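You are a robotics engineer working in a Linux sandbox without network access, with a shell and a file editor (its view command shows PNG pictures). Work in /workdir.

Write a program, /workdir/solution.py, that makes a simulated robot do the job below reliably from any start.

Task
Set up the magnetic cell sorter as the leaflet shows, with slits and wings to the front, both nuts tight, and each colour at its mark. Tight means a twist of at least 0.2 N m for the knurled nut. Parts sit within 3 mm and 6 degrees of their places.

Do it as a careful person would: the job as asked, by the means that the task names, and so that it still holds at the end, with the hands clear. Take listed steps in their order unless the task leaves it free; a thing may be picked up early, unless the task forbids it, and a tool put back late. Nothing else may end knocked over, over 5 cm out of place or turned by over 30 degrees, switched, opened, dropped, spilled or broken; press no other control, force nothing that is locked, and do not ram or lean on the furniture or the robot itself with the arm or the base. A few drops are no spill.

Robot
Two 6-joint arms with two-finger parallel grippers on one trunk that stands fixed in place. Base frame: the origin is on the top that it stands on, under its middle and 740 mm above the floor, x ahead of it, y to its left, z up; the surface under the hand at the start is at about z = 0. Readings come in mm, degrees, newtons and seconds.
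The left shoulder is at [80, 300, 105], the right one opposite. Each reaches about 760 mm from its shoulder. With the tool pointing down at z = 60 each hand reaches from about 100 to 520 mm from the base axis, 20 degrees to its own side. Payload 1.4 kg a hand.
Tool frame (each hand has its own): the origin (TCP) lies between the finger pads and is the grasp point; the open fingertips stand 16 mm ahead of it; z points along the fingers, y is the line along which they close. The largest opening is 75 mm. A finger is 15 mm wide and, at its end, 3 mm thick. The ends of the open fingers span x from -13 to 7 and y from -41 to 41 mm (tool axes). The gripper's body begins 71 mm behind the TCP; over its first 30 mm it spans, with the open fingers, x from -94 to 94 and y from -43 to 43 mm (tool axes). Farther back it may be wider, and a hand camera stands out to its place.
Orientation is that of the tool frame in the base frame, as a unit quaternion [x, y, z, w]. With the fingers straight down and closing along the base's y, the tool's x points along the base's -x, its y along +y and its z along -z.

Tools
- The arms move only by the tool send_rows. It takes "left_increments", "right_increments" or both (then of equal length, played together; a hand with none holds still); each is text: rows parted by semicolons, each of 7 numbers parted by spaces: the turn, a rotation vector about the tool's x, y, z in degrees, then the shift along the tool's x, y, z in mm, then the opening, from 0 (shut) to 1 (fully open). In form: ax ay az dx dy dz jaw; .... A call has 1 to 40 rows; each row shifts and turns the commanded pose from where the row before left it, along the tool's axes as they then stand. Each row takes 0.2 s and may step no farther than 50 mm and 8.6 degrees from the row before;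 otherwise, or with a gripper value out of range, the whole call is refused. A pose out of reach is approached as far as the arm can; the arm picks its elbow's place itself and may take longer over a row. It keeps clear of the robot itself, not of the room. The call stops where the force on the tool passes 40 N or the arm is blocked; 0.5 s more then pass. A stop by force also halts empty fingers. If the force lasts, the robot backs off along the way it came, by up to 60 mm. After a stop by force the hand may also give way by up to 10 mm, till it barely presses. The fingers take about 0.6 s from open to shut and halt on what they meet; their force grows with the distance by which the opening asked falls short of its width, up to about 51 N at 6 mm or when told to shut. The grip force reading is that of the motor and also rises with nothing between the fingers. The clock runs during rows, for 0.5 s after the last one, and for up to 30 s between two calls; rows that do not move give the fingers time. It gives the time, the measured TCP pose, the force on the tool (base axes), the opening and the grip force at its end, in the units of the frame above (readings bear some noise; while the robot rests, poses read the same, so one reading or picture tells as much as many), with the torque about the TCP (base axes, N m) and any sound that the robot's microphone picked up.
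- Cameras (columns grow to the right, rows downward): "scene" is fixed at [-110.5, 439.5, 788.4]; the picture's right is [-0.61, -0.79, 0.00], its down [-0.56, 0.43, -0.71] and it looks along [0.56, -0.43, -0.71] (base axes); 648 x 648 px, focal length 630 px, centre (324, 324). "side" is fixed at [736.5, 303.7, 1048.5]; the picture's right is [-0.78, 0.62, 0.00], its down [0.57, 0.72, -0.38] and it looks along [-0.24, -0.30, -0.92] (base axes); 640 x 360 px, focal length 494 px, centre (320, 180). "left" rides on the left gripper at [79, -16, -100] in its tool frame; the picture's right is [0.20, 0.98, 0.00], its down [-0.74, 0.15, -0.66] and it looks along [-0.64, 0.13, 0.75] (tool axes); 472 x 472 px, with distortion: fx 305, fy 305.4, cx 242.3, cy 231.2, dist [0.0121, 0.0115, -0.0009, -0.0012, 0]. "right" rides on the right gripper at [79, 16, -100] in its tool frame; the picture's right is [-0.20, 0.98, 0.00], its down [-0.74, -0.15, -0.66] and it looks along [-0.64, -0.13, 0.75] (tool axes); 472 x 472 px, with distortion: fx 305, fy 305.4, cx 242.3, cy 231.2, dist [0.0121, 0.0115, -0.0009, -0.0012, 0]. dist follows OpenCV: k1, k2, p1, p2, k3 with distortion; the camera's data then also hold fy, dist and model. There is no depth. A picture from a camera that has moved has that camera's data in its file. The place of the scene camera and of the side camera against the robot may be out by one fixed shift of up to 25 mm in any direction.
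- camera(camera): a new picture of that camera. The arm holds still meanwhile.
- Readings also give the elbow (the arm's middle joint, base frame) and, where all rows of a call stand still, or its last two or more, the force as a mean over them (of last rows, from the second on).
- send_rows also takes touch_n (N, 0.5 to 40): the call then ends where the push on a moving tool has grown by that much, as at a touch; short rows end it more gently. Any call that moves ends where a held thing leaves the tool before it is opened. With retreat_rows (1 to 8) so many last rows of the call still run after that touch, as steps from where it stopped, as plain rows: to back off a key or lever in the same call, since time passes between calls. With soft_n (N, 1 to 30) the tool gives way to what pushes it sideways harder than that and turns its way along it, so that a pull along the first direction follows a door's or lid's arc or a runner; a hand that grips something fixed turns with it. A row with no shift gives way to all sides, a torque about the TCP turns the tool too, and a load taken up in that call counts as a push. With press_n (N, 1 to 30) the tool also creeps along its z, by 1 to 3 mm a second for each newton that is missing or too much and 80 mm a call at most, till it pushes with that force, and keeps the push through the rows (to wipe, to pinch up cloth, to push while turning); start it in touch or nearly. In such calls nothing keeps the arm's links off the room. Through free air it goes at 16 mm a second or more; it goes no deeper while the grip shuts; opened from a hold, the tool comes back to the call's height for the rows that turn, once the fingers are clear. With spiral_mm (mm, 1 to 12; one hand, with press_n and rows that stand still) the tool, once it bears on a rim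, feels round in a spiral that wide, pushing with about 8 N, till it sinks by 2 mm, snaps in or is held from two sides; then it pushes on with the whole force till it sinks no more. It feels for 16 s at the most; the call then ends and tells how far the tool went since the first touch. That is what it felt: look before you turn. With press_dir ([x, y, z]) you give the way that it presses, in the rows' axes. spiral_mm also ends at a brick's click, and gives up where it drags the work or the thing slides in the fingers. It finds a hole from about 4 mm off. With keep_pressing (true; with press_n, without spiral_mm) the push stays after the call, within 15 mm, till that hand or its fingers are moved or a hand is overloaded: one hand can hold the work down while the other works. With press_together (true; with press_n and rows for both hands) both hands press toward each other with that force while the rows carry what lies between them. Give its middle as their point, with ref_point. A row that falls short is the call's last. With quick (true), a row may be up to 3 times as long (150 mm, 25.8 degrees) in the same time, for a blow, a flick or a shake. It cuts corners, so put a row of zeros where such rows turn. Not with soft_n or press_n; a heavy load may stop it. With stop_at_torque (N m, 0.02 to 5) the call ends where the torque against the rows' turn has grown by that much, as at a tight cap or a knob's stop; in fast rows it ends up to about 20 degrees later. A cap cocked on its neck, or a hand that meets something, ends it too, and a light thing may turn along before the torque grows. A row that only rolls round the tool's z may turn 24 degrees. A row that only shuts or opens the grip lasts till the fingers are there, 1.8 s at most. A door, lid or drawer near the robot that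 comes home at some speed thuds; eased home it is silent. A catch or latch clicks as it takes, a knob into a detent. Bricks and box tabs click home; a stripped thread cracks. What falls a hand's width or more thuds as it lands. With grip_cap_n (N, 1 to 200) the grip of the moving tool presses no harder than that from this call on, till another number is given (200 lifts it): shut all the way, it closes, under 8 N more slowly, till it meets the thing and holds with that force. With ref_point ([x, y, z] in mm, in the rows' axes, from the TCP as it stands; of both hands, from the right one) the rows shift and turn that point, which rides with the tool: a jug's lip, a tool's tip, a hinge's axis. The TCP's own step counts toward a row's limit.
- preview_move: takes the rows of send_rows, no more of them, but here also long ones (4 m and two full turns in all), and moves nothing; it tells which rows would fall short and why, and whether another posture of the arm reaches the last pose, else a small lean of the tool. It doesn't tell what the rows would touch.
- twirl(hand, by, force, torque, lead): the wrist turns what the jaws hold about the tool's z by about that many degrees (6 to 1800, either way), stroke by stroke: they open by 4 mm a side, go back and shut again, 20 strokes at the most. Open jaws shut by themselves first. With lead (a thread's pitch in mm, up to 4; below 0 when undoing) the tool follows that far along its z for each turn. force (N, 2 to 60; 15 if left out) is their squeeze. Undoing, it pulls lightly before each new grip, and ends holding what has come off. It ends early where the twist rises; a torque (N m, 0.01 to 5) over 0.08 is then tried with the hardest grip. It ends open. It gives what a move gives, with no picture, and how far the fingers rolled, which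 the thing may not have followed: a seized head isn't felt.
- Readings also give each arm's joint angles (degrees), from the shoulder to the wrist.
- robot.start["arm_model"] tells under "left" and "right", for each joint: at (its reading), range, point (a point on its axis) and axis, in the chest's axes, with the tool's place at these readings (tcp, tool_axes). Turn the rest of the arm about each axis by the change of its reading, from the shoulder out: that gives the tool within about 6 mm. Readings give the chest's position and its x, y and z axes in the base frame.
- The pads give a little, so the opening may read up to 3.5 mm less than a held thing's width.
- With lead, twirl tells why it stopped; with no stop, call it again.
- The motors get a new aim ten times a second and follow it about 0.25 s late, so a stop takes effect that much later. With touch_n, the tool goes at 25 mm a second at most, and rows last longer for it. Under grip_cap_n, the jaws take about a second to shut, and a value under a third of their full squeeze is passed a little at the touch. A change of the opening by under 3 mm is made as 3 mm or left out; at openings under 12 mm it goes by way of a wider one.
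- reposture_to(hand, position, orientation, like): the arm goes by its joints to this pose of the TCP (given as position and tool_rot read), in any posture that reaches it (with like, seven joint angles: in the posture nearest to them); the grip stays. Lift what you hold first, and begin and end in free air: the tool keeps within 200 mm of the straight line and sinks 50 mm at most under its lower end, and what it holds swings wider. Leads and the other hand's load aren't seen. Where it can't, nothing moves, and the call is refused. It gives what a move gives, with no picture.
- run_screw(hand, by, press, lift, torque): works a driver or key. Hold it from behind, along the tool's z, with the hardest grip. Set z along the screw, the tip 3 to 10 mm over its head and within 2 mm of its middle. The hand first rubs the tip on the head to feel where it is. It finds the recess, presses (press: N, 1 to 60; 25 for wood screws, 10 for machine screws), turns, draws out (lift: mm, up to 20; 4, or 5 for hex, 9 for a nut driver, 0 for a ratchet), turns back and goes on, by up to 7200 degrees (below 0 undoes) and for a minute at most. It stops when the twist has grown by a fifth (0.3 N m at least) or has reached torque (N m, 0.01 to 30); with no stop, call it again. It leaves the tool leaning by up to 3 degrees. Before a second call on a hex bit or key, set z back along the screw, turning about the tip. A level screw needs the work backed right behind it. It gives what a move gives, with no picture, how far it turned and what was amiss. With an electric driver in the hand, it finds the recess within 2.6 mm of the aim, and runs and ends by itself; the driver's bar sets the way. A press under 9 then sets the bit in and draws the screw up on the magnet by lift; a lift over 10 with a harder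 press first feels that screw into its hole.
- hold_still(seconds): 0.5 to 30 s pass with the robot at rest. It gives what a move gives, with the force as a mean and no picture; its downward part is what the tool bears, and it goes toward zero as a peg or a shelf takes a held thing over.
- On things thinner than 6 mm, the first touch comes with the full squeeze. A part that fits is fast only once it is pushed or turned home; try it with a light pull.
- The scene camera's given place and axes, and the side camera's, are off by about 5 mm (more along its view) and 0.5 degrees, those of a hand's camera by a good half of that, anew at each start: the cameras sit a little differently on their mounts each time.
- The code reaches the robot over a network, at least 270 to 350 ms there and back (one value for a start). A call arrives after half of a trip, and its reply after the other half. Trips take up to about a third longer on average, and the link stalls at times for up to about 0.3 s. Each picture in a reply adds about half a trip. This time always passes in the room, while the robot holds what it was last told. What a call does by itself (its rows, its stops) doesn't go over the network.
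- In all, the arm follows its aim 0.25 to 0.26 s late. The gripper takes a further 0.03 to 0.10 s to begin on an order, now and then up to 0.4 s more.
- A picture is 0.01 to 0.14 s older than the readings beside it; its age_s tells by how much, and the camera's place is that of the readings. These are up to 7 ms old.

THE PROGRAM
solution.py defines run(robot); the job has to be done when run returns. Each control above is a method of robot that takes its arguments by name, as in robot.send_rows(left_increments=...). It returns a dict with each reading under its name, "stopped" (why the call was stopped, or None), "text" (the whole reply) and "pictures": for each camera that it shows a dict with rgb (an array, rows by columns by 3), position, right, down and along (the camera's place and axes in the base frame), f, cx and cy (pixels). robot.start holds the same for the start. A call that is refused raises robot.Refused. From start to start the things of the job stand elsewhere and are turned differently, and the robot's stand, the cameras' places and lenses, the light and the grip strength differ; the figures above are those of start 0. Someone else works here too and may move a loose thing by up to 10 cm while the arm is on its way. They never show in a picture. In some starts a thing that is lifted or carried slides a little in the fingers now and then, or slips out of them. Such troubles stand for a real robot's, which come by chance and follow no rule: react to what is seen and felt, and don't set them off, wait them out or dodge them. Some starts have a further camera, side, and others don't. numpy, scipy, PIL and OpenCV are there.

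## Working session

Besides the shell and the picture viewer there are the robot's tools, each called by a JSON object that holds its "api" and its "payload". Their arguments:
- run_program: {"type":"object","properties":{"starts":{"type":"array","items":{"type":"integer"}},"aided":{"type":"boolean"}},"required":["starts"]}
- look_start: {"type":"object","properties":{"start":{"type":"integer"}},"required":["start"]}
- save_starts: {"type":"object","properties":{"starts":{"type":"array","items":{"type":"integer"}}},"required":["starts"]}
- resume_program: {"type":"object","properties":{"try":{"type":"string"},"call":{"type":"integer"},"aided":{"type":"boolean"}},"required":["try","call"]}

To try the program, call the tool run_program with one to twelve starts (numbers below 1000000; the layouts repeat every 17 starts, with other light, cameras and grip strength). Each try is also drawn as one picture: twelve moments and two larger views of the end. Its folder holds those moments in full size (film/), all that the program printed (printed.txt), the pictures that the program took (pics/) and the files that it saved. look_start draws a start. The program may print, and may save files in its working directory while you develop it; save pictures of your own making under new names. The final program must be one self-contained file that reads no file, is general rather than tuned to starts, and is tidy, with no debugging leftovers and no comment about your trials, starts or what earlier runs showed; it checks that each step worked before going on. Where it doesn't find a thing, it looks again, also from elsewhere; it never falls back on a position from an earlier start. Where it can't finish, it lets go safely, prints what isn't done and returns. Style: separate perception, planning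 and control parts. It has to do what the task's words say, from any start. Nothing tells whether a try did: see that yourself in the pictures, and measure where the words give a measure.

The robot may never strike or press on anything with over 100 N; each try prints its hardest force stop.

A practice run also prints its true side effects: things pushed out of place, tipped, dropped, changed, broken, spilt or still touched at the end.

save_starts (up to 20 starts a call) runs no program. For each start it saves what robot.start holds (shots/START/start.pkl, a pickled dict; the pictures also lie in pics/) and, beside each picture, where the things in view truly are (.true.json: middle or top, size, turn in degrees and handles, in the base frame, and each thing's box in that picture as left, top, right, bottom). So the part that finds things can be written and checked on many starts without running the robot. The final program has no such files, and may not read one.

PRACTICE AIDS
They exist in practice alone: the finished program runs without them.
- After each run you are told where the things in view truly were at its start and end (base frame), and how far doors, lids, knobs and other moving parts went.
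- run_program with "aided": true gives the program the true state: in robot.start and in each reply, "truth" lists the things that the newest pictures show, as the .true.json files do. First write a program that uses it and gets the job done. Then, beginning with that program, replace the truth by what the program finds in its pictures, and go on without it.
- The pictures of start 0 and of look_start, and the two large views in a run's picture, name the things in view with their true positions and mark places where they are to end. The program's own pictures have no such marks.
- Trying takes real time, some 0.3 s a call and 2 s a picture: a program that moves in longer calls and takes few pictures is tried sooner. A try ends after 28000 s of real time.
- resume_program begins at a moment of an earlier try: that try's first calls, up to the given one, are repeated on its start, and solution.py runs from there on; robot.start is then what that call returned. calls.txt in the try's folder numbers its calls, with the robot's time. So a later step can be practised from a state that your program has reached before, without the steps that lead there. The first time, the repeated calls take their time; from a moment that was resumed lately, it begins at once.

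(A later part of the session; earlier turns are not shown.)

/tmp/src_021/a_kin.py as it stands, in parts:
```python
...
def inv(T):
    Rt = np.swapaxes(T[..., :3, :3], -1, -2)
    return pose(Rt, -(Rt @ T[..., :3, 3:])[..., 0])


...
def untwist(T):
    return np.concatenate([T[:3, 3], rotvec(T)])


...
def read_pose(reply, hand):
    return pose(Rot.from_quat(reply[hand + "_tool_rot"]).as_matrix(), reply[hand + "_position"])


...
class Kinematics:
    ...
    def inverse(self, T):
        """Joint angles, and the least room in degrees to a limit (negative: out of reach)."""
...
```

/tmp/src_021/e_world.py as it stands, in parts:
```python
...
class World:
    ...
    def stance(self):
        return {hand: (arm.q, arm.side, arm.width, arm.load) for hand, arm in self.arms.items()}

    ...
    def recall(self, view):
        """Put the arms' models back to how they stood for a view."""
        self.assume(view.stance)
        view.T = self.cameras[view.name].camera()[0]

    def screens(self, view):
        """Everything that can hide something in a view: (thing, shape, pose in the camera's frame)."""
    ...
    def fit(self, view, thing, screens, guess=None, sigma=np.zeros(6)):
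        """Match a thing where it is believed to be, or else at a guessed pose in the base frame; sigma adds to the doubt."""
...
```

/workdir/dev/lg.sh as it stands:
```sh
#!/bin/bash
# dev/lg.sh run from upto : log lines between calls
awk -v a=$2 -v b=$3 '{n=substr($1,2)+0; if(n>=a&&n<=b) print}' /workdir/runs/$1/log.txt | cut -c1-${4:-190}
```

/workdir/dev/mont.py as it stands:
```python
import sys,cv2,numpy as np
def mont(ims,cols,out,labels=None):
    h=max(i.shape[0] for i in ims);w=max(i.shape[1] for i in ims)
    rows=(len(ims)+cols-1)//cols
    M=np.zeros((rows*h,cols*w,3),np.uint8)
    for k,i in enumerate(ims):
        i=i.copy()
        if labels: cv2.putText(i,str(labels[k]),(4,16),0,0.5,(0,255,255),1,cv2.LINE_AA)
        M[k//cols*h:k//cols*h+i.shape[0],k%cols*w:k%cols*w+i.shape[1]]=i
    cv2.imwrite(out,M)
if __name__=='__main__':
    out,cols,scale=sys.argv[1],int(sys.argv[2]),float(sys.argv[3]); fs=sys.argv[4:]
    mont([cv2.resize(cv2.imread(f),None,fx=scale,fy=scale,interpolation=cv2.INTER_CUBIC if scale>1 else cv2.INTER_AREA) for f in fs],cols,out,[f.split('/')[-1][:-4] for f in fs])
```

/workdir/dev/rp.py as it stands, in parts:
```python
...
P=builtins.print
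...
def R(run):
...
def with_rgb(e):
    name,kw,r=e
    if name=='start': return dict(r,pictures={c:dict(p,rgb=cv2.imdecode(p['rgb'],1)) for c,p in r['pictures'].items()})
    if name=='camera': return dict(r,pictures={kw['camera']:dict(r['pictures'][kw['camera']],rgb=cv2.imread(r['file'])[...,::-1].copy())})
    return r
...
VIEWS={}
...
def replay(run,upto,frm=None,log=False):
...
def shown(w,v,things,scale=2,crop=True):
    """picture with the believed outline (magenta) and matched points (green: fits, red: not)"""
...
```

```bash
cd /workdir; cat src/g_room.py src/i_rake.py
```

```text
# ------------------------------------------------------- planning: free room

@lru_cache(maxsize=None)
def hand_points(hand, width):
    """Points on the fingers, the rail and the camera's cube (tool frame), each with a radius that fills the gaps."""
    solids, fingers, rail = gripper_shape(width).solids, Shape(), Shape()
    for k in (0, 2):
        fingers.hull(solids[k][0])
    for k in (1, 3, 4):
        rail.hull(solids[k][0])
    side = 1.0 if hand == "right" else -1.0
    axes = unit([(-0.2 * side, 0.98, 0), (-0.74, -0.15 * side, -0.66), (-0.64, -0.13 * side, 0.75)])
    cube = np.mgrid[-1:2, -1:2, -1:2].reshape(3, -1).T @ (11.5 * axes) + (86, 17.5 * side, -108)
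    rod = np.linspace((-10, 2 * side, -133), (76, 16 * side, -110), 7)[:, None] + [(0, -6, 5), (0, 6, 5)]
    fine, coarse = fingers.skin(7.0), np.vstack([rail.skin(14.0), cube, rod.reshape(-1, 3)])
    return np.vstack([fine, coarse]), np.repeat([0.0, 5.0], [len(fine), len(coarse)])


class Room:
    """A map of how high things stand on the table, which tells how near a posture of an arm comes to them."""

    CELL, CORNER, CELLS = 2.0, np.array([-200.0, -800.0]), (620, 720)
    LEVELS = np.array([2.0, 4.0, 8.0, 14.0, 22.0, 34.0, 46.0, 58.0, 70.0])
    FAR, APART = 22.0, np.repeat([6.0, 20.0], [2, 20])

    def __init__(self, world, without=(), reserved=()):
        self.world = world
        self.height = np.full(self.CELLS, -100.0, np.float32)
        standing = [(t.shape, t.pose()) for t in world.known() if t not in without and not t.held]
        for shape, T in [(trunk_shape(), np.eye(4)), *standing, *reserved]:
            self.paint(shape, T)
        self.fence = ConvexHull(world.ground[:, :2]).equations
        maps, grown = [self.height], 0.0
        for level in self.LEVELS:
            n = int(round((level - grown) / self.CELL))
            y, x = np.ogrid[-n:n + 1, -n:n + 1]
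            maps.append(cv2.dilate(maps[-1], (x * x + y * y <= n * n + 0.6 * n).astype(np.uint8)))
            grown = level
        self.maps = np.stack(maps, -1)

    def cell(self, P):
        at = ((P[..., :2] - self.CORNER) / self.CELL + 0.5).astype(int)
        return at[..., 0].clip(0, self.CELLS[0] - 1), at[..., 1].clip(0, self.CELLS[1] - 1)

    def paint(self, shape, T):
        for corners, planes in shape.solids:
            P, normals = apply(T, corners), planes[:, :3] @ T[:3, :3].T
            (i0, j0), (i1, j1) = self.cell(P.min(0)), self.cell(P.max(0))
            xy = np.stack(np.mgrid[i0:i1 + 1, j0:j1 + 1], -1) * self.CELL + self.CORNER
            rest = 0.5 - (xy @ normals[:, :2].T + planes[:, 3] - normals @ T[:3, 3])
            up = normals[:, 2] >= 0
            z = rest / np.where(up, normals[:, 2] + 1e-6, normals[:, 2] - 1e-6)
            top, bottom = z[..., up].min(-1), np.where(up, P[:, 2].min(), z).max(-1)
            part = self.height[i0:i1 + 1, j0:j1 + 1]
            np.maximum(part, np.where(top >= bottom, top, -100.0), out=part)

    def gaps(self, P, radii=0.0, levels=slice(0, 7)):
        """The least gap between each list of spheres and the things."""
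        above = P[..., 2:] - self.maps[self.cell(P)][..., levels]
        return (np.minimum(above, np.append(0.0, self.LEVELS)[levels]).max(-1) - radii).min(-1)

    def lets_pass(self, shape, track):
        """Whether a shape that slides along a track comes no nearer to the things than it starts, or than 4 mm."""
        gaps = self.gaps(carry(track, shape.skin(10.0) * (1, 1, 0)))
        return bool((gaps >= min(gaps[0], 4.0)).all())

    def clearance(self, hand, q, width, cargo=None, floor=0.0, alone=False):
        """The least gap, FAR at most, between the arm in each posture and anything else.

        `cargo` are points of a held thing in the tool frame; `floor` is added to gaps to the bare table;
        with `alone` the other arm is taken to make way.
        """
        arm, other = self.world.arms[hand], self.world.arms[other_than(hand)]
        radii = arm.kin.RADII
        balls, T = arm.kin.spheres(q)
        balls, (points, girth) = apply(arm.foot, balls), hand_points(hand, int(width))
        if cargo is not None:
            points, girth = np.vstack([points, cargo]), np.append(girth, np.full(len(cargo), 2.0))
        points = carry(arm.foot @ T, points)
        limb = balls[..., arm.kin.LIMB, :]
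        gap = np.minimum(self.gaps(points, girth), self.gaps(limb, radii[arm.kin.LIMB], slice(5, None)))
        gap = np.minimum(gap, np.minimum(points[..., 2].min(-1) + floor, (limb[..., 2] - radii[arm.kin.LIMB]).min(-1)))
        beyond = (balls[..., :2] @ self.fence[:, :2].T + self.fence[:, 2]).max(-1) + radii
        gap = np.minimum(gap, self.FAR - beyond.max(-1))
        theirs = apply(other.foot, other.kin.spheres(other.true_joints())[0])[:2 if alone else None]
        wide = (radii + self.APART)[:len(theirs)]
        gap = np.minimum(gap, self.between(balls, radii, theirs, wide))
        own, front = balls[..., arm.kin.STATIC, :], arm.kin.WRIST_ON
        gap = np.minimum(gap, self.between(balls[..., front, :], radii[front], own, radii[arm.kin.STATIC]))
        if cargo is not None:
            some = points[..., -len(cargo)::len(cargo) // 25 + 1, :]
            gap = np.minimum(gap, self.between(some, np.zeros(1), theirs, wide))
            gap = np.minimum(gap, self.between(some, np.zeros(1), own, radii[arm.kin.STATIC]))
        return np.minimum(gap, self.FAR)

    @staticmethod
    def between(A, a, B, b):
        apart = np.linalg.norm(A[..., :, None, :] - B[..., None, :, :], axis=-1)
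        return (apart - a[:, None] - b).min((-1, -2))


class Router:
    """Finds a way for an arm through free room, as corners of a path in joint angles."""

    LEVER = np.array([7.0, 7.0, 6.0, 4.0, 3.5, 2.5])
    BACKWARD = np.array([(0, -8, 0, 0, 0, 0), (0, -16, 4, 0, 0, 0), (0, -16, 22, 0, 0, 0), (0, -30, 25, 0, 0, 0),
                         (0, -10, 10, -15, 0, 0), (0, -28, 0, 0, 0, 0), (0, -50, 50, 10, 0, 0), (0, 5, -25, 10, 0, 0),
                         (0, 0, -15, 0, 0, 0)], float)
    UPWARD = np.array([(0, 30), (0, 70), (0, 120), (-15, 70), (-20, 140), (-35, 190)], float)

    def __init__(self, room, hand, width, cargo=None):
        self.room, self.hand, self.width, self.cargo = room, hand, width, cargo
        self.arm, self.rng = room.world.arms[hand], np.random.default_rng(0)

    def gap(self, q):
        return self.room.clearance(self.hand, q, self.width, self.cargo)

    @classmethod
    def length(cls, a, b):
        return np.linalg.norm((np.asarray(b) - a) * cls.LEVER, axis=-1)

    def free(self, a, b):
        """Whether a straight piece keeps the wanted gap, less near the two ends of the whole way."""
        for step in (45.0, 9.0):
            q = np.linspace(a, b, int(self.length(a, b) / step) + 2)
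            least = np.min([gap - 3.0 + 0.12 * self.length(end, q) for end, gap in self.ends], 0)
            if (self.gap(q) < np.minimum(least, self.wanted)).any():
                return False
        return True

    def raised(self, q):
        """Postures with the hand higher or drawn back from where it is at q."""
        T = self.arm.kin.forward(q)
        up = pose(T[:3, :3] @ axis_rot(1, self.UPWARD[:, 0]), T[:3, 3] + self.UPWARD[:, 1:] * UP)
        return [*(q + self.BACKWARD), *self.arm.kin.inverse(up)[0]]

    def find(self, start, goal):
        """The corners after the start, or None."""
        self.ends = [(q, self.gap(q)) for q in (start, goal)]
        for self.wanted in (18.0, 11.0, 5.0, 3.0):
            way = self.search(start, goal)
            if way is not None:
                return way
        return None

    def search(self, start, goal):
        if self.free(start, goal):
            return [goal]
        nodes = [start, goal] + self.raised(start) + self.raised(goal) + self.raised((start + goal) / 2)
        blocked = {(0, 1)}
        for _ in range(3):
            nodes = np.array(nodes)
            usable = (self.arm.kin.room(nodes) > 3) & (self.gap(nodes) > 3)
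            cost = self.length(nodes[:, None], nodes[None]) + 60.0
            cost[2:][~usable[2:]] = cost[:, 2:][:, ~usable[2:]] = np.inf
            checked = set()
            for _ in range(150):
                for i, j in blocked:
                    cost[i, j] = cost[j, i] = np.inf
                before = dijkstra(np.where(np.isfinite(cost), cost, 0), indices=1, return_predecessors=True)[1]
                if before[0] < 0:
                    break
                way = [0]
                while way[-1] != 1:
                    way.append(before[way[-1]])
                for edge in zip(way, way[1:]):
                    if edge not in checked and not self.free(*nodes[list(edge)]):
                        blocked.add(edge)
                        break
                    checked.add(edge)
                else:
                    return list(nodes[way[1:]])
            share = self.rng.uniform(-0.1, 1.1, (25, 1))
            more = start + share * (goal - start) + self.rng.normal((0, -15, 0, 0, 0, 0), (18, 18, 22, 22, 20, 30), (25, 6))
            nodes = list(nodes) + list(more)
        return None


# --------------------------------------- planning: sliding things on the table

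def towed(place, turn, point, step, gyration):
    """Where a thing slides to when a point of it, about which it can swivel, is moved by a short step."""
    lever = point * turn
    after = turn * np.exp(1j * np.imag(np.conj(lever) * step) / (gyration ** 2 + np.abs(point) ** 2))
    return place + lever + step - point * after, after


class Pull(NamedTuple):
    """A pull along the table: the tool's poses, and the poses of the part that they bring along."""
    cost: float
    hand: str
    gripped: bool
    tools: np.ndarray
    track: np.ndarray


class Raker:
    """Plans to draw a part nearer that lies too far off to be lifted: by its end, or with a fingertip on its top."""

    TIP = np.array([(x, y, 15.3) for x in (5.8, -7.5) for y in (-3.0, 3.0)])
    STANCES = np.array(list(product(np.arange(-45, 46, 7.5), (36, 42, 47, 52, 56, 59, 62, 64, 66, 68, 70),
                                    np.arange(-105, 106, 15))), float)
    STEP, STEPS, HOVER = 20.0, 10, 22.0

    def __init__(self, world, thing, room=None):
        self.world, self.thing, self.room = world, thing, room or Room(world, [thing])
        self.T = thing.pose()
        self.skin = apply(self.T, thing.shape.skin(10.0))
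        self.top, self.middle = self.skin[:, 2].max(), planar(apply(self.T, thing.shape.ball()[0]))

    def gap(self, hand, tools, width):
        """The free room round the arm at poses of the tool; negative where they are out of reach."""
        arm = self.world.arms[hand]
        q, room = arm.kin.inverse(inv(arm.foot) @ tools)
        gap = np.full(room.shape, -1.0)
        if (room > 1.0).any():
            gap[room > 1.0] = self.room.clearance(hand, q[room > 1.0], width, floor=7.0, alone=True)
        return gap

    def touches(self, hand, spot):
        """(cost, tool pose, point of contact) for the shut fingers laid over a long part's far edge, or on a small one's middle."""
        arm = self.world.arms[hand]
        outward = np.exp(1j * np.angle(spot - arm.root()))
        swerve, tilt, roll = self.STANCES[::1 if self.thing.small else 7].T
        R = tool_rot(np.angle(outward, deg=True) + swerve, tilt) @ axis_rot(2, roll)
        corners = carry(pose(R), self.TIP)
        weight = np.exp(corners[..., 2:].min(1, keepdims=True) - corners[..., 2:])
        tip = (weight * corners).sum(1) / weight.sum(1)
        along = np.arange(0.0, 250.0, 2.0)
        edge = along[self.thing.shape.distance(apply(inv(self.T), spatial(spot + along * outward, 0.7 * self.top))) < 1.0].max(initial=0)
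        edge = -1.0 if self.thing.small else edge
        along = np.arange(edge + 5.0, -3.0, -3.0)[:12]
        tools = pose(R[:, None], spatial(spot + along * outward, self.top) - tip[:, None])
        reach = arm.kin.inverse(inv(arm.foot) @ tools)[1] > 1.5
        fit, farthest = np.flatnonzero(reach.any(1)), reach.argmax(1)
        tools, along = tools[fit, farthest[fit]], along[farthest[fit]]
        gap = np.minimum(self.gap(hand, tools, 0.0), self.gap(hand, shifted(tools, (0, 0, self.HOVER)), 0.0))
        cost = (0.25 * np.minimum(edge + 5.0 - along, 16.0) + 0.04 * tilt[fit] + (swerve[fit] / 30.0) ** 2
                + np.abs(np.sin(np.radians(2 * roll[fit]))))
        return [(cost[k] + 25.0 / gap[k], tools[k], spot + min(along[k], edge) * outward) for k in np.flatnonzero(gap > 4.0)]

    def grips(self, hand):
        """(cost, tool pose, None) for grips on a long part."""
        reach = self.thing.shape.corners[:, 0].max() - 12.0
        grips = grips_for(self.thing, self.T, reach * np.array([-1, -0.8, 0.8, 1]))
        cost, turn = rate(self.world.arms[hand], self.thing.kind, self.T, grips, 5.0, self.room, True)
        tools = self.T @ symmetries(self.thing.kind)[turn] @ grips.poses
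        return [(0.3 * cost[k], tools[k], None) for k in np.flatnonzero(np.isfinite(cost))]

    def worth(self, poses):
        """How hard it is to grip the part at each of these poses."""
        grips, middle = grips_for(self.thing, self.T), planar(carry(poses, self.thing.shape.ball()[0][None])[:, 0])
        return np.min([np.minimum((rate(arm, self.thing.kind, poses, grips, Planner.LIFT)[0] + grips.cost).min(-1), 14.0)
                       + 0.06 * np.maximum(np.abs(middle - arm.root()) - 590.0, 0) for arm in self.world.arms.values()], 0)

    def pull(self, hand, cost, tool, contact, swerve):
        way = self.STEP * np.exp(1j * (np.angle(self.world.arms[hand].root() - planar(tool[:3, 3])) + np.radians(swerve)))
        tools = pose(tool[:3, :3], tool[:3, 3] + spatial(way * np.arange(self.STEPS)))
        states, shape = [(self.middle, 1.0 + 0j)], self.thing.shape
        point = 0.0 if contact is None or self.thing.small else contact - self.middle
        for _ in tools[1:]:
            states.append(towed(*states[-1], point, way, 0.6 * shape.ball()[1]))
        moves = lying_at(*np.array(states).T) @ pose(p=-spatial(self.middle))
        swept = self.room.gaps(carry(moves, self.skin * (1, 1, 0)))
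        gap = np.minimum.accumulate(self.gap(hand, tools, 0.0 if contact is not None else HANDLING[self.thing.kind].width + SPARE))
        count = int(np.cumprod((gap > 3.0) & (swept >= min(swept[0], 8.0))).sum())
        if count < 3:
            return None
        costs = self.worth(moves[2:count] @ self.T) + 0.15 * np.arange(2, count) + 15.0 / gap[2:count]
        count = costs.argmin() + 3
        return Pull(cost + costs.min() + (swerve / 25.0) ** 2, hand, contact is None, tools[:count], moves[:count] @ self.T)

    def holds(self):
        """(hand, cost, tool pose, point of contact) for the best few ways to get hold of the part."""
        half = 0.0 if self.thing.small else self.thing.shape.corners[:, 0].max() - 14.0
        spots = self.middle + planar(self.T[:3, 0]) * np.unique(half * np.linspace(-1, 1, 5))
        found = []
        for hand in HANDS:
            for some in [self.touches(hand, spot) for spot in spots] + ([] if self.thing.small else [self.grips(hand)]):
                found += [(hand, *hold) for hold in sorted(some, key=lambda hold: hold[0])[:(12 if self.thing.small else 4):3]]
        return found

    def frees(self, pull):
        """Whether the part can be taken after a pull, or has at least come in from afar."""
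        T, arms = pull.track[-1], self.world.arms.values()
        return (min(abs(self.middle - arm.root()) for arm in arms) > 600.0
                or any(np.isfinite(rate(arm, self.thing.kind, T, grips_for(self.thing, T), Planner.LIFT, self.room, True)[0]).any()
                       for arm in arms))

    def best(self):
        """The best pull, or None."""
        pulls = [self.pull(*hold, swerve) for hold in self.holds() for swerve in (0.0, -22.0, 22.0)]
        return next(filter(self.frees, sorted(filter(None, pulls), key=lambda pull: pull.cost)), None)
```

```bash
cd /workdir; dev/lg.sh 021_start3 118 150 170; cat > /tmp/q1.py <<'E'
exec(open('/workdir/dev/rp.py').read())
L=R('021_start3')
P(L[133][2]['text'][:900])
E
OMP_NUM_THREADS=1 python /tmp/q1.py
```

```text
[118 279s]  lay rack (200 -230) yaw 60
[120 285s]   look left seen 2 missed [] | rack True err(5 2 -1) yaw 0 stand True err(4 2 -0) yaw 1 (-8.3 -0.3 36.6)
[124 290s]   unsettled (0.3 -1.6 4.5 -0.7 -0.2 0.0)
[129 297s]   look left seen 2 missed [] | rack True err(4 1 -0) yaw -0 stand True err(3 1 -0) yaw 1
[129 297s] >> Taking the rack.
[129 297s]  grasp right rack (201 -228 18) tilt 10 grip (-65 -0 36) q (28 -17 142 64 95 -31)
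[132 306s]   look right seen 1 missed [] | rack True err(4 -0 -0) yaw -0 stand None err(3 1 -0) yaw 1
[133 309s] STOP out of reach
[133 309s] >> Trouble: out of reach.
[136 312s]   look scene seen 21 missed [] | rack True err(4 1 -0) yaw -0 stand True err(3 2 -0) yaw 1
[137 312s]   look side seen 21 missed [] | rack True err(4 1 -0) yaw -0 stand True err(3 2 -0) yaw 1
[140 317s]   look right seen 4 missed [] | rack True err(4 0 -0) yaw -0 stand True err(3 2 -0) yaw 1
[143 326s]   look left seen 3 missed [] | rack True err(4 1 -0) yaw -0 stand True err(3 2 -0) yaw 1
[143 326s]  locate rack True (201 -228 -0) yaw 60 up 1.00 err(4 1 -0) yaw -0
[143 326s] >> Taking the rack.
[143 326s]  grasp right rack (201 -228 18) tilt 10 grip (-65 -0 36) q (28 -17 142 64 95 -32)
[146 336s]   look right seen 1 missed [] | rack True err(4 0 -0) yaw -0 stand None err(3 2 -0) yaw 1
[147 338s] STOP out of reach
[147 338s] >> Trouble: out of reach.
[150 342s]   look scene seen 21 missed [] | rack True err(4 1 -0) yaw -0 stand True err(3 2 -0) yaw 1
time_s: 309.1
left_position: [317.9, 299.6, 457.7]
left_tool_rot: [0.009, 0.849, 0.003, 0.529]
left_wrist_force: [0.0, -0.8, -1.5]
left_torque: [0.0, -0.09, -0.05]
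left_gripper_width: 47.7
left_grip_force: 0.2
left_joint angles: [0.3, -9.3, 0.0, 42.5, 82.9, 90.0, -0.9]
left_elbow: [36.9, 300.1, 366.0]
right_position: [162.0, -289.3, 55.5]
right_tool_rot: [-0.47, 0.876, -0.05, -0.1]
right_wrist_force: [-0.5, 0.3, 1.7]
right_torque: [-0.09, 0.02, -0.03]
right_gripper_width: 52.5
right_grip_force: 0.1
right_joint angles: [27.5, -17.7, 0.0, 139.0, 70.1, 95.8, -28.3]
right_elbow: [7.1, -328.1, 357.0]
right hand out of reach, approached as far as the arm can: row 6 (row 6: the arm would meet the robot's body; short by 7.0 mm and 0.0 degrees)
right joints allow a turn about the tool's z of: [0.0, -10.0]
chest position: [0.0, -0.0, 105.1]
chest axes: [[1.0, 0.0, 0.0], [0.0, 1.0, 0.0], [0.0, 0.0,
```

```bash
cd /workdir; dev/lg.sh 021_start1 376 400 200; echo; dev/lg.sh 021_start2 255 285 200
```

```text
[376 682s]   look scene seen 16 missed [] | bar True err(-8 -4 0) yaw 0 stand True err(-8 -3 0) yaw -0
[377 682s]   look side seen 16 missed [] | bar True err(-8 -5 0) yaw 0 stand True err(-8 -3 0) yaw -0
[379 687s]   look left seen 8 missed [] | bar True err(-8 -5 0) yaw 0 stand True err(-8 -3 0) yaw -0
[381 690s]   look left seen 8 missed [] | bar True err(-8 -5 0) yaw 0 stand True err(-8 -3 0) yaw -0
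[381 690s]  locate bar True (602 141 0) yaw -161 up 1.00 err(-8 -5 0) yaw 0
[381 690s] >> Laying the bar down for another grip.
[381 690s]  grasp left bar (602 141 15) tilt 35 grip (3 -0 20) q (20 52 58 43 111 34)
[383 695s]   look left seen 0 missed ['bar'] | bar False err(-8 -5 0) yaw 0 stand None err(-8 -3 0) yaw -0
[383 695s] >> Trouble: the bar is not where it was expected.
[386 699s]   look scene seen 19 missed [] | bar True err(-8 -5 0) yaw 0 stand True err(-8 -3 0) yaw -0
[387 699s]   look side seen 17 missed [] | bar True err(-8 -5 0) yaw 0 stand True err(-8 -3 0) yaw -0
[389 702s]   look left seen 1 missed [] | bar True err(-8 -5 0) yaw 0 stand None err(-8 -3 0) yaw -0
[391 706s]   look left seen 4 missed [] | bar True err(-8 -5 0) yaw 0 stand None err(-8 -3 0) yaw -0
[391 706s]  locate bar True (602 141 0) yaw -161 up 1.00 err(-8 -5 0) yaw 0
[391 706s] >> Laying the bar down for another grip.
[391 706s]  grasp left bar (602 141 15) tilt 35 grip (3 0 20) q (20 52 58 43 111 34)
[393 711s]   look left seen 0 missed ['bar'] | bar False err(-8 -5 0) yaw 0 stand None err(-8 -3 0) yaw -0
[393 711s] >> Trouble: the bar is not where it was expected.
[396 715s]   look scene seen 18 missed ['leaflet'] | bar True err(-8 -4 0) yaw 0 stand True err(-8 -3 0) yaw -0
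[397 715s]   look side seen 18 missed [] | bar True err(-8 -5 0) yaw 0 stand True err(-8 -3 0) yaw -0
[399 719s]   look left seen 1 missed [] | bar True err(-8 -4 0) yaw 0 stand None err(-8 -3 0) yaw -0

[257 476s]   lower True (-0.3 -0.7 1.2 -0.2 -0.2 -0.2) F (-0 1 5) q (37 14 112 2 87 -3)
[261 480s]   look left seen 10 missed [] | yellow tube True err(-1 -0 -1) stand True err(-0 -1 0) yaw -0
[261 480s] >> Laying the bar down for another grip.
[261 480s]  grasp left bar (700 164 15) tilt 47 grip (-24 -0 19) q (7 59 52 27 69 -21)
[263 485s]   look left seen 1 missed ['bar'] | bar False err(-1 -1 -0) yaw -1 stand None err(-0 -1 0) yaw -0
[263 485s] >> Trouble: the bar is not where it was expected.
[266 489s]   look scene seen 19 missed [] | bar True err(-1 -1 -0) yaw -0 stand True err(-0 -1 0) yaw -0
[267 489s]   look side seen 18 missed ['orange tube', 'leaflet'] | bar True err(-1 -1 -0) yaw -0 stand True err(-0 -1 0) yaw -0
[269 494s]   look left seen 1 missed [] | bar True err(-1 -1 -0) yaw -0 stand None err(-0 -1 0) yaw -0
[271 499s]   look left seen 4 missed [] | bar True err(-1 -1 -0) yaw -1 stand True err(-0 -1 0) yaw -0
[271 499s]  locate bar True (700 164 -0) yaw -37 up 1.00 err(-1 -1 -0) yaw -1
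[271 499s] >> Laying the bar down for another grip.
[271 499s]  grasp left bar (700 164 15) tilt 47 grip (-24 -0 19) q (7 58 52 27 69 -21)
[273 504s]   look left seen 1 missed ['bar'] | bar False err(-1 -1 -0) yaw -1 stand None err(-0 -1 0) yaw -0
[273 504s] >> Trouble: the bar is not where it was expected.
[276 507s]   look scene seen 20 missed [] | bar True err(-1 -1 -0) yaw -0 stand True err(-0 -1 0) yaw -0
[277 507s]   look side seen 19 missed ['orange tube'] | bar True err(-1 -1 -0) yaw -0 stand True err(-0 -1 0) yaw -0
[279 512s]   look left seen 1 missed [] | bar True err(-1 -1 -0) yaw -0 stand None err(-0 -1 0) yaw -0
[281 517s]   look left seen 4 missed [] | bar True err(-1 -0 -0) yaw -1 stand True err(-0 -1 0) yaw -0
[281 517s]  locate bar True (700 165 -0) yaw -37 up 1.00 err(-1 -0 -0) yaw -1
[281 517s] >> Laying the bar down for another grip.
[281 517s]  grasp left bar (700 165 15) tilt 47 grip (-24 -0 19) q (7 58 52 27 68 -21)
[283 522s]   look left seen 2 missed [] | bar True err(-2 -0 -0) yaw -0 stand None err(-0 -1 0) yaw -0
```

```bash
cd /workdir; cat > /tmp/q2.py <<'E'
exec(open('/workdir/dev/rp.py').read())
ims=[];lab=[]
for run,n in (('021_start1',383),('021_start1',393),('021_start2',263),('021_start2',273)):
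    J=replay(run,n,n-2);w=J.world
    v=VIEWS[n]
    ims.append(shown(w,v,[w.bar],2,False));lab.append(f'{run} {n}')
    L=R(run);pic=L[n][2]['pictures']['left']
    q0=w.arms['left'].kin.inverse(read_pose(L[n-1][2],'left'))[0]
    P(run,n,'reply q',q0,'pic q',v.stance['left'][0], 'age',pic.get('age_s'))
mont(ims,4,'/tmp/m.png',lab)
E
OMP_NUM_THREADS=1 python /tmp/q2.py
```

```text
[383] Trouble: the bar is not where it was expected.
021_start1 383 reply q [ 21.61  46.64  52.83  49.17 114.35  40.04] pic q [ 21.63  46.73  52.62  49.4  114.26  40.13] age 0.038
[393] Trouble: the bar is not where it was expected.
021_start1 393 reply q [ 21.54  46.97  54.01  48.56 114.17  40.05] pic q [ 21.5   46.93  54.01  48.65 114.08  40.15] age 0.045
[263] Trouble: the bar is not where it was expected.
021_start2 263 reply q [  6.13  50.22  53.11  31.14  68.51 -22.79] pic q [  6.11  50.22  53.14  31.08  68.47 -22.87] age 0.107
[273] Trouble: the bar is not where it was expected.
021_start2 273 reply q [  6.29  50.25  53.61  30.67  68.7  -22.57] pic q [  6.23  50.37  53.45  30.68  68.59 -22.64] age 0.105
```

View /tmp/m.png

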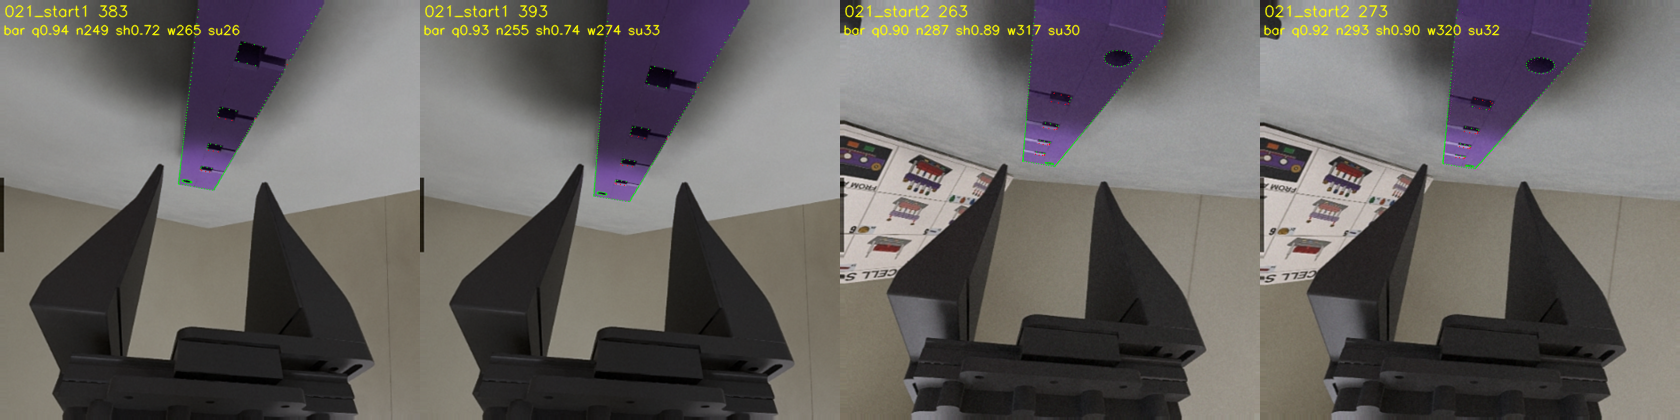

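```bash
cd /workdir; cat > /tmp/q2.py <<'E'
exec(open('/workdir/dev/rp.py').read())
for run,n in (('021_start1',383),('021_start1',393),('021_start2',263),('021_start2',273)):
    J=replay(run,n,n-2);w=J.world
    v=VIEWS[n];w.recall(v)
    f=w.fit(v,w.bar,w.screens(v))
    P(untwist(inv(f.start)@f.A),np.sqrt(np.diag(f.S)),f.surprise, 'px moved',np.abs(f.J@untwist(inv(f.start)@f.A)).max())
E
OMP_NUM_THREADS=1 python /tmp/q2.py; grep -n "Trouble\|STOP\|Giving" runs/021_start8/log.txt | cut -c1-150 | head -40
```

```text
[383] Trouble: the bar is not where it was expected.
[ 2.   -0.14  1.13  0.02 -0.33 -0.03] [1.02 1.1  0.76 0.14 0.14 0.46] 26.354513382189072 px moved 2.9606599589364437
[393] Trouble: the bar is not where it was expected.
[ 3.24 -0.13  1.08 -0.   -0.39  0.03] [1.02 1.07 0.83 0.14 0.14 0.45] 32.602717800428536 px moved 3.404854983309197
[263] Trouble: the bar is not where it was expected.
[-1.88  0.56  0.36 -0.06  0.34  0.31] [0.86 0.87 0.48 0.11 0.07 0.43] 30.110042458250128 px moved 3.2573364454571947
[273] Trouble: the bar is not where it was expected.
[-1.43 -1.26 -0.02 -0.15  0.37  0.05] [0.89 0.91 0.47 0.11 0.07 0.44] 32.103658834552235 px moved 6.012514494740944
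19:[64 149s] STOP out of reach
20:[64 149s] >> Trouble: out of reach.
21:[66 152s] STOP out of reach
126:[324 609s] >> Trouble: the nut does not go into its seat.
135:[341 632s] >> Trouble: the nut does not go into its seat.
152:[372 684s] >> Trouble: the nut does not go into its seat.
163:[393 713s] >> Trouble: the nut does not go into its seat.
174:[414 741s] >> Trouble: the nut does not go into its seat.
183:[433 768s] >> Trouble: the nut does not go into its seat.
194:[454 797s] >> Trouble: the nut does not go into its seat.
204:[474 825s] >> Trouble: the nut does not go into its seat.
214:[494 853s] >> Giving up: the nut does not go into its seat.
```

```bash
cd /workdir; dev/lg.sh 021_start8 0 150 170 | grep -v "look" ; echo ....; dev/lg.sh 021_start8 270 375 190
```

```text
[32 64s] survey: unknown [] stand err(1 1 -0) yaw 0 rack err(1 1 -0) yaw -180 bar err(2 1 0) yaw -0 lying []
[32 64s] >> Moving the stand.
[32 64s]  tow right (-98+10.4j) (470 -6) 22 -> (474 13) 10
[32 64s]  grasp right stand (470 -6 77) tilt 42 grip (-98 10 85) q (37 6 115 20 77 -14)
[38 91s]   shut 13.7
[42 98s]   drag miss (3.9 2.0 -2.2 16.4 -2.7 6.2) F (-11 -22 12)
[51 113s]  locate stand True (470 4 -0) yaw 18 up 1.00 err(1 0 -0) yaw -0
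[51 113s] >> Moving the stand.
[51 113s]  tow left (-98+10.4j) (470 4) 18 -> (515 96) -42
[51 113s]  grasp left stand (470 4 77) tilt 28 grip (-98 10 98) q (47 25 82 50 104 30)
[57 131s]   shut 13.7
[61 144s]   drag miss (-26.3 -10.3 0.3 -6.9 -7.0 -3.7) F (1 10 8)
[64 149s] STOP out of reach
[64 149s] >> Trouble: out of reach.
[66 152s] STOP out of reach
[73 162s]  locate stand True (516 117 -0) yaw -58 up 1.00 err(3 -1 -0) yaw -0
[73 162s] >> Moving the stand.
[73 162s]  tow right (98+10.4j) (516 117) -58 -> (515 59) -78
[73 162s]  grasp right stand (516 117 77) tilt 58 grip (98 10 62) q (34 41 82 1 89 1)
[78 180s]   shut 13.7
[82 189s]   drag miss (8.0 -8.6 1.8 -2.1 0.5 -13.6) F (-12 10 -2)
[92 207s]  locate stand True (496 72 0) yaw -73 up 1.00 err(2 0 0) yaw -0
[92 207s] >> Moving the stand.
[92 207s]  tow left (98+10.4j) (496 72) -73 -> (429 74) -116
[92 207s]  grasp left stand (496 72 77) tilt 50 grip (98 10 72) q (34 36 83 13 89 0)
[97 218s]   shut 13.7
[101 230s]   drag miss (10.5 3.2 0.1 1.8 1.5 2.7) F (-3 -6 -6)
[110 244s]  locate stand True (415 70 0) yaw -115 up 1.00 err(2 -0 0) yaw -1
[110 244s] >> Laying the rack down for another grip.
[110 244s]  grasp left rack (695 74 18) tilt 47 grip (44 0 27) q (14 62 44 33 68 -21)
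[116 260s]   unsettled (-0.5 -0.0 -0.3 0.9 -0.2 0.9)
[117 262s]   shut 37.8
[119 265s]  lay rack (380 -260) yaw 140
[125 275s]   unsettled (-0.3 -0.5 5.0 -0.4 -0.2 0.1)
[130 281s] >> Taking the rack.
[130 281s]  grasp right rack (381 -262 18) tilt 15 grip (21 -0 29) q (10 8 118 46 101 49)
[135 295s]   shut 37.8
[148 318s]   unsettled (0.2 0.6 2.7 -0.0 -0.1 -0.0)
[149 321s]   lower True (-0.0 0.0 0.7 -0.2 0.2 -0.1) F (4 4 2) q (46 48 54 62 84 -19)
....
[270 524s]   look left seen 6 missed [] | bar True err(2 1 -0) yaw -0 stand True err(2 -0 0) yaw -1
[270 524s] >> Taking the bar.
[270 524s]  grasp right bar (351 -231 15) tilt 35 grip (3 -0 20) q (2 4 127 42 56 -76)
[273 532s]   look right seen 13 missed [] | bar True err(1 -2 -0) yaw 0 stand True err(2 -0 0) yaw -1
[275 538s]   shut 35.9
[280 547s]   unsettled (-0.8 -1.7 3.9 0.2 -0.2 -0.0)
[281 547s]   look right seen 2 missed [] | bar True err(0 -3 1) yaw -1 stand True err(2 -0 0) yaw -1 (6.8 -0.0 18.9)
[290 557s]   unsettled (-0.9 -1.4 2.8 0.3 0.1 0.1)
[291 559s]   lower False (-2.4 0.3 43.0 0.5 0.6 -0.0) F (5 5 1) q (43 33 53 58 76 -18)
[294 563s]   unsettled (-0.2 0.1 4.4 0.3 -0.1 -0.0)
[295 563s]   look right seen 2 missed [] | bar True err(0 -2 0) yaw -1 stand True err(2 -0 0) yaw -1 (6.4 -0.2 19.4)
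[297 567s]   look left seen 8 missed [] | bar True err(2 1 -1) yaw -1 stand True err(2 -0 0) yaw -1 (5.5 -0.4 20.8)
[311 589s]   lower True (-0.6 0.4 -0.2 -0.1 -0.3 -0.1) F (6 3 -3) q (43 31 66 48 75 -18)
[315 594s]   look right seen 3 missed [] | bar True err(2 -0 -1) yaw -0 stand True err(2 -0 0) yaw -1
[315 594s] >> Taking the nut.
[315 594s]  grasp right nut (694 -74 8) tilt 47 grip (-7 -2 17) q (21 66 39 29 94 4)
[317 598s]   look right seen 3 missed [] | nut True err(-70 -35 -0) stand None err(2 -0 0) yaw -1 (693.3 -73.6 -0.0)
[321 604s]   unsettled (-1.6 -1.0 -3.6 0.1 0.4 -0.2)
[322 606s]   shut 25.4
[324 609s] >> Trouble: the nut does not go into its seat.
[325 610s] >> Putting the nut back.
[325 610s]  lay nut (693 -74) yaw 0
[327 612s]   look right seen 3 missed [] | nut True err(-72 -35 23) stand None err(2 -0 0) yaw -1 (10.4 0.1 18.5)
[334 622s]   look right seen 3 missed [] | nut True err(-69 -33 -0) stand None err(3 -0 0) yaw -1 (693.8 -72.2 -0.0)
[334 622s] >> Taking the nut.
[334 622s]  grasp right nut (694 -72 8) tilt 47 grip (-7 -2 17) q (21 66 39 29 94 4)
[336 624s]   look right seen 3 missed [] | nut True err(-69 -33 -0) stand None err(3 -0 0) yaw -1 (693.7 -72.4 -0.0)
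[339 629s]   shut 25.4
[341 632s] >> Trouble: the nut does not go into its seat.
[342 634s] >> Putting the nut back.
[342 634s]  lay nut (694 -72) yaw -0
[344 635s]   look right seen 3 missed [] | nut True err(-70 -34 30) stand None err(3 -0 0) yaw -1 (5.6 0.3 16.1)
[351 645s]   look right seen 3 missed [] | nut True err(-66 -32 -0) stand None err(3 -0 0) yaw -1 (696.5 -71.4 -0.0)
[351 645s] >> Drawing the nut nearer.
[351 645s]  rake right nut tip tilt 52 (697 -71) -0 -> (621 -99) -0
[353 648s]   look right seen 3 missed [] | nut True err(-67 -32 -0) stand None err(3 -0 0) yaw -1 (696.2 -71.2 -0.0)
[360 660s]   look scene seen 12 missed ['nut', 'leaflet'] | nut None err(-142 -60 -0) stand True err(3 -0 0) yaw -1 (621.5 -99.1 -0.0)
[361 660s]   look side seen 15 missed [] | nut True err(-133 -58 -0) stand True err(3 -0 0) yaw -1 (629.5 -96.7 -0.0)
[363 665s]   look right seen 3 missed [] | nut True err(-134 -58 -0) stand None err(3 -0 0) yaw -1 (629.2 -96.7 -0.0)
[365 671s]   look right seen 4 missed [] | nut True err(-134 -58 -0) stand None err(3 -0 0) yaw -1 (629.2 -96.7 -0.0)
[365 671s]  locate nut True (629 -97 -0) yaw -0 up 1.00 err(-134 -58 -0)
[365 671s] >> Taking the nut.
[365 671s]  grasp right nut (629 -97 8) tilt 47 grip (-7 -2 17) q (21 45 78 11 94 5)
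[367 676s]   look right seen 3 missed [] | nut True err(-134 -58 -0) stand None err(3 -0 0) yaw -1 (628.8 -96.7 -0.1)
[370 681s]   shut 25.2
[372 684s] >> Trouble: the nut does not go into its seat.
[373 686s] >> Putting the nut back.
[373 686s]  lay nut (629 -97) yaw 0
[375 688s]   look right seen 3 missed [] | nut True err(-132 -57 31) stand None err(3 -0 0) yaw -1 (7.9 0.1 17.7)
```

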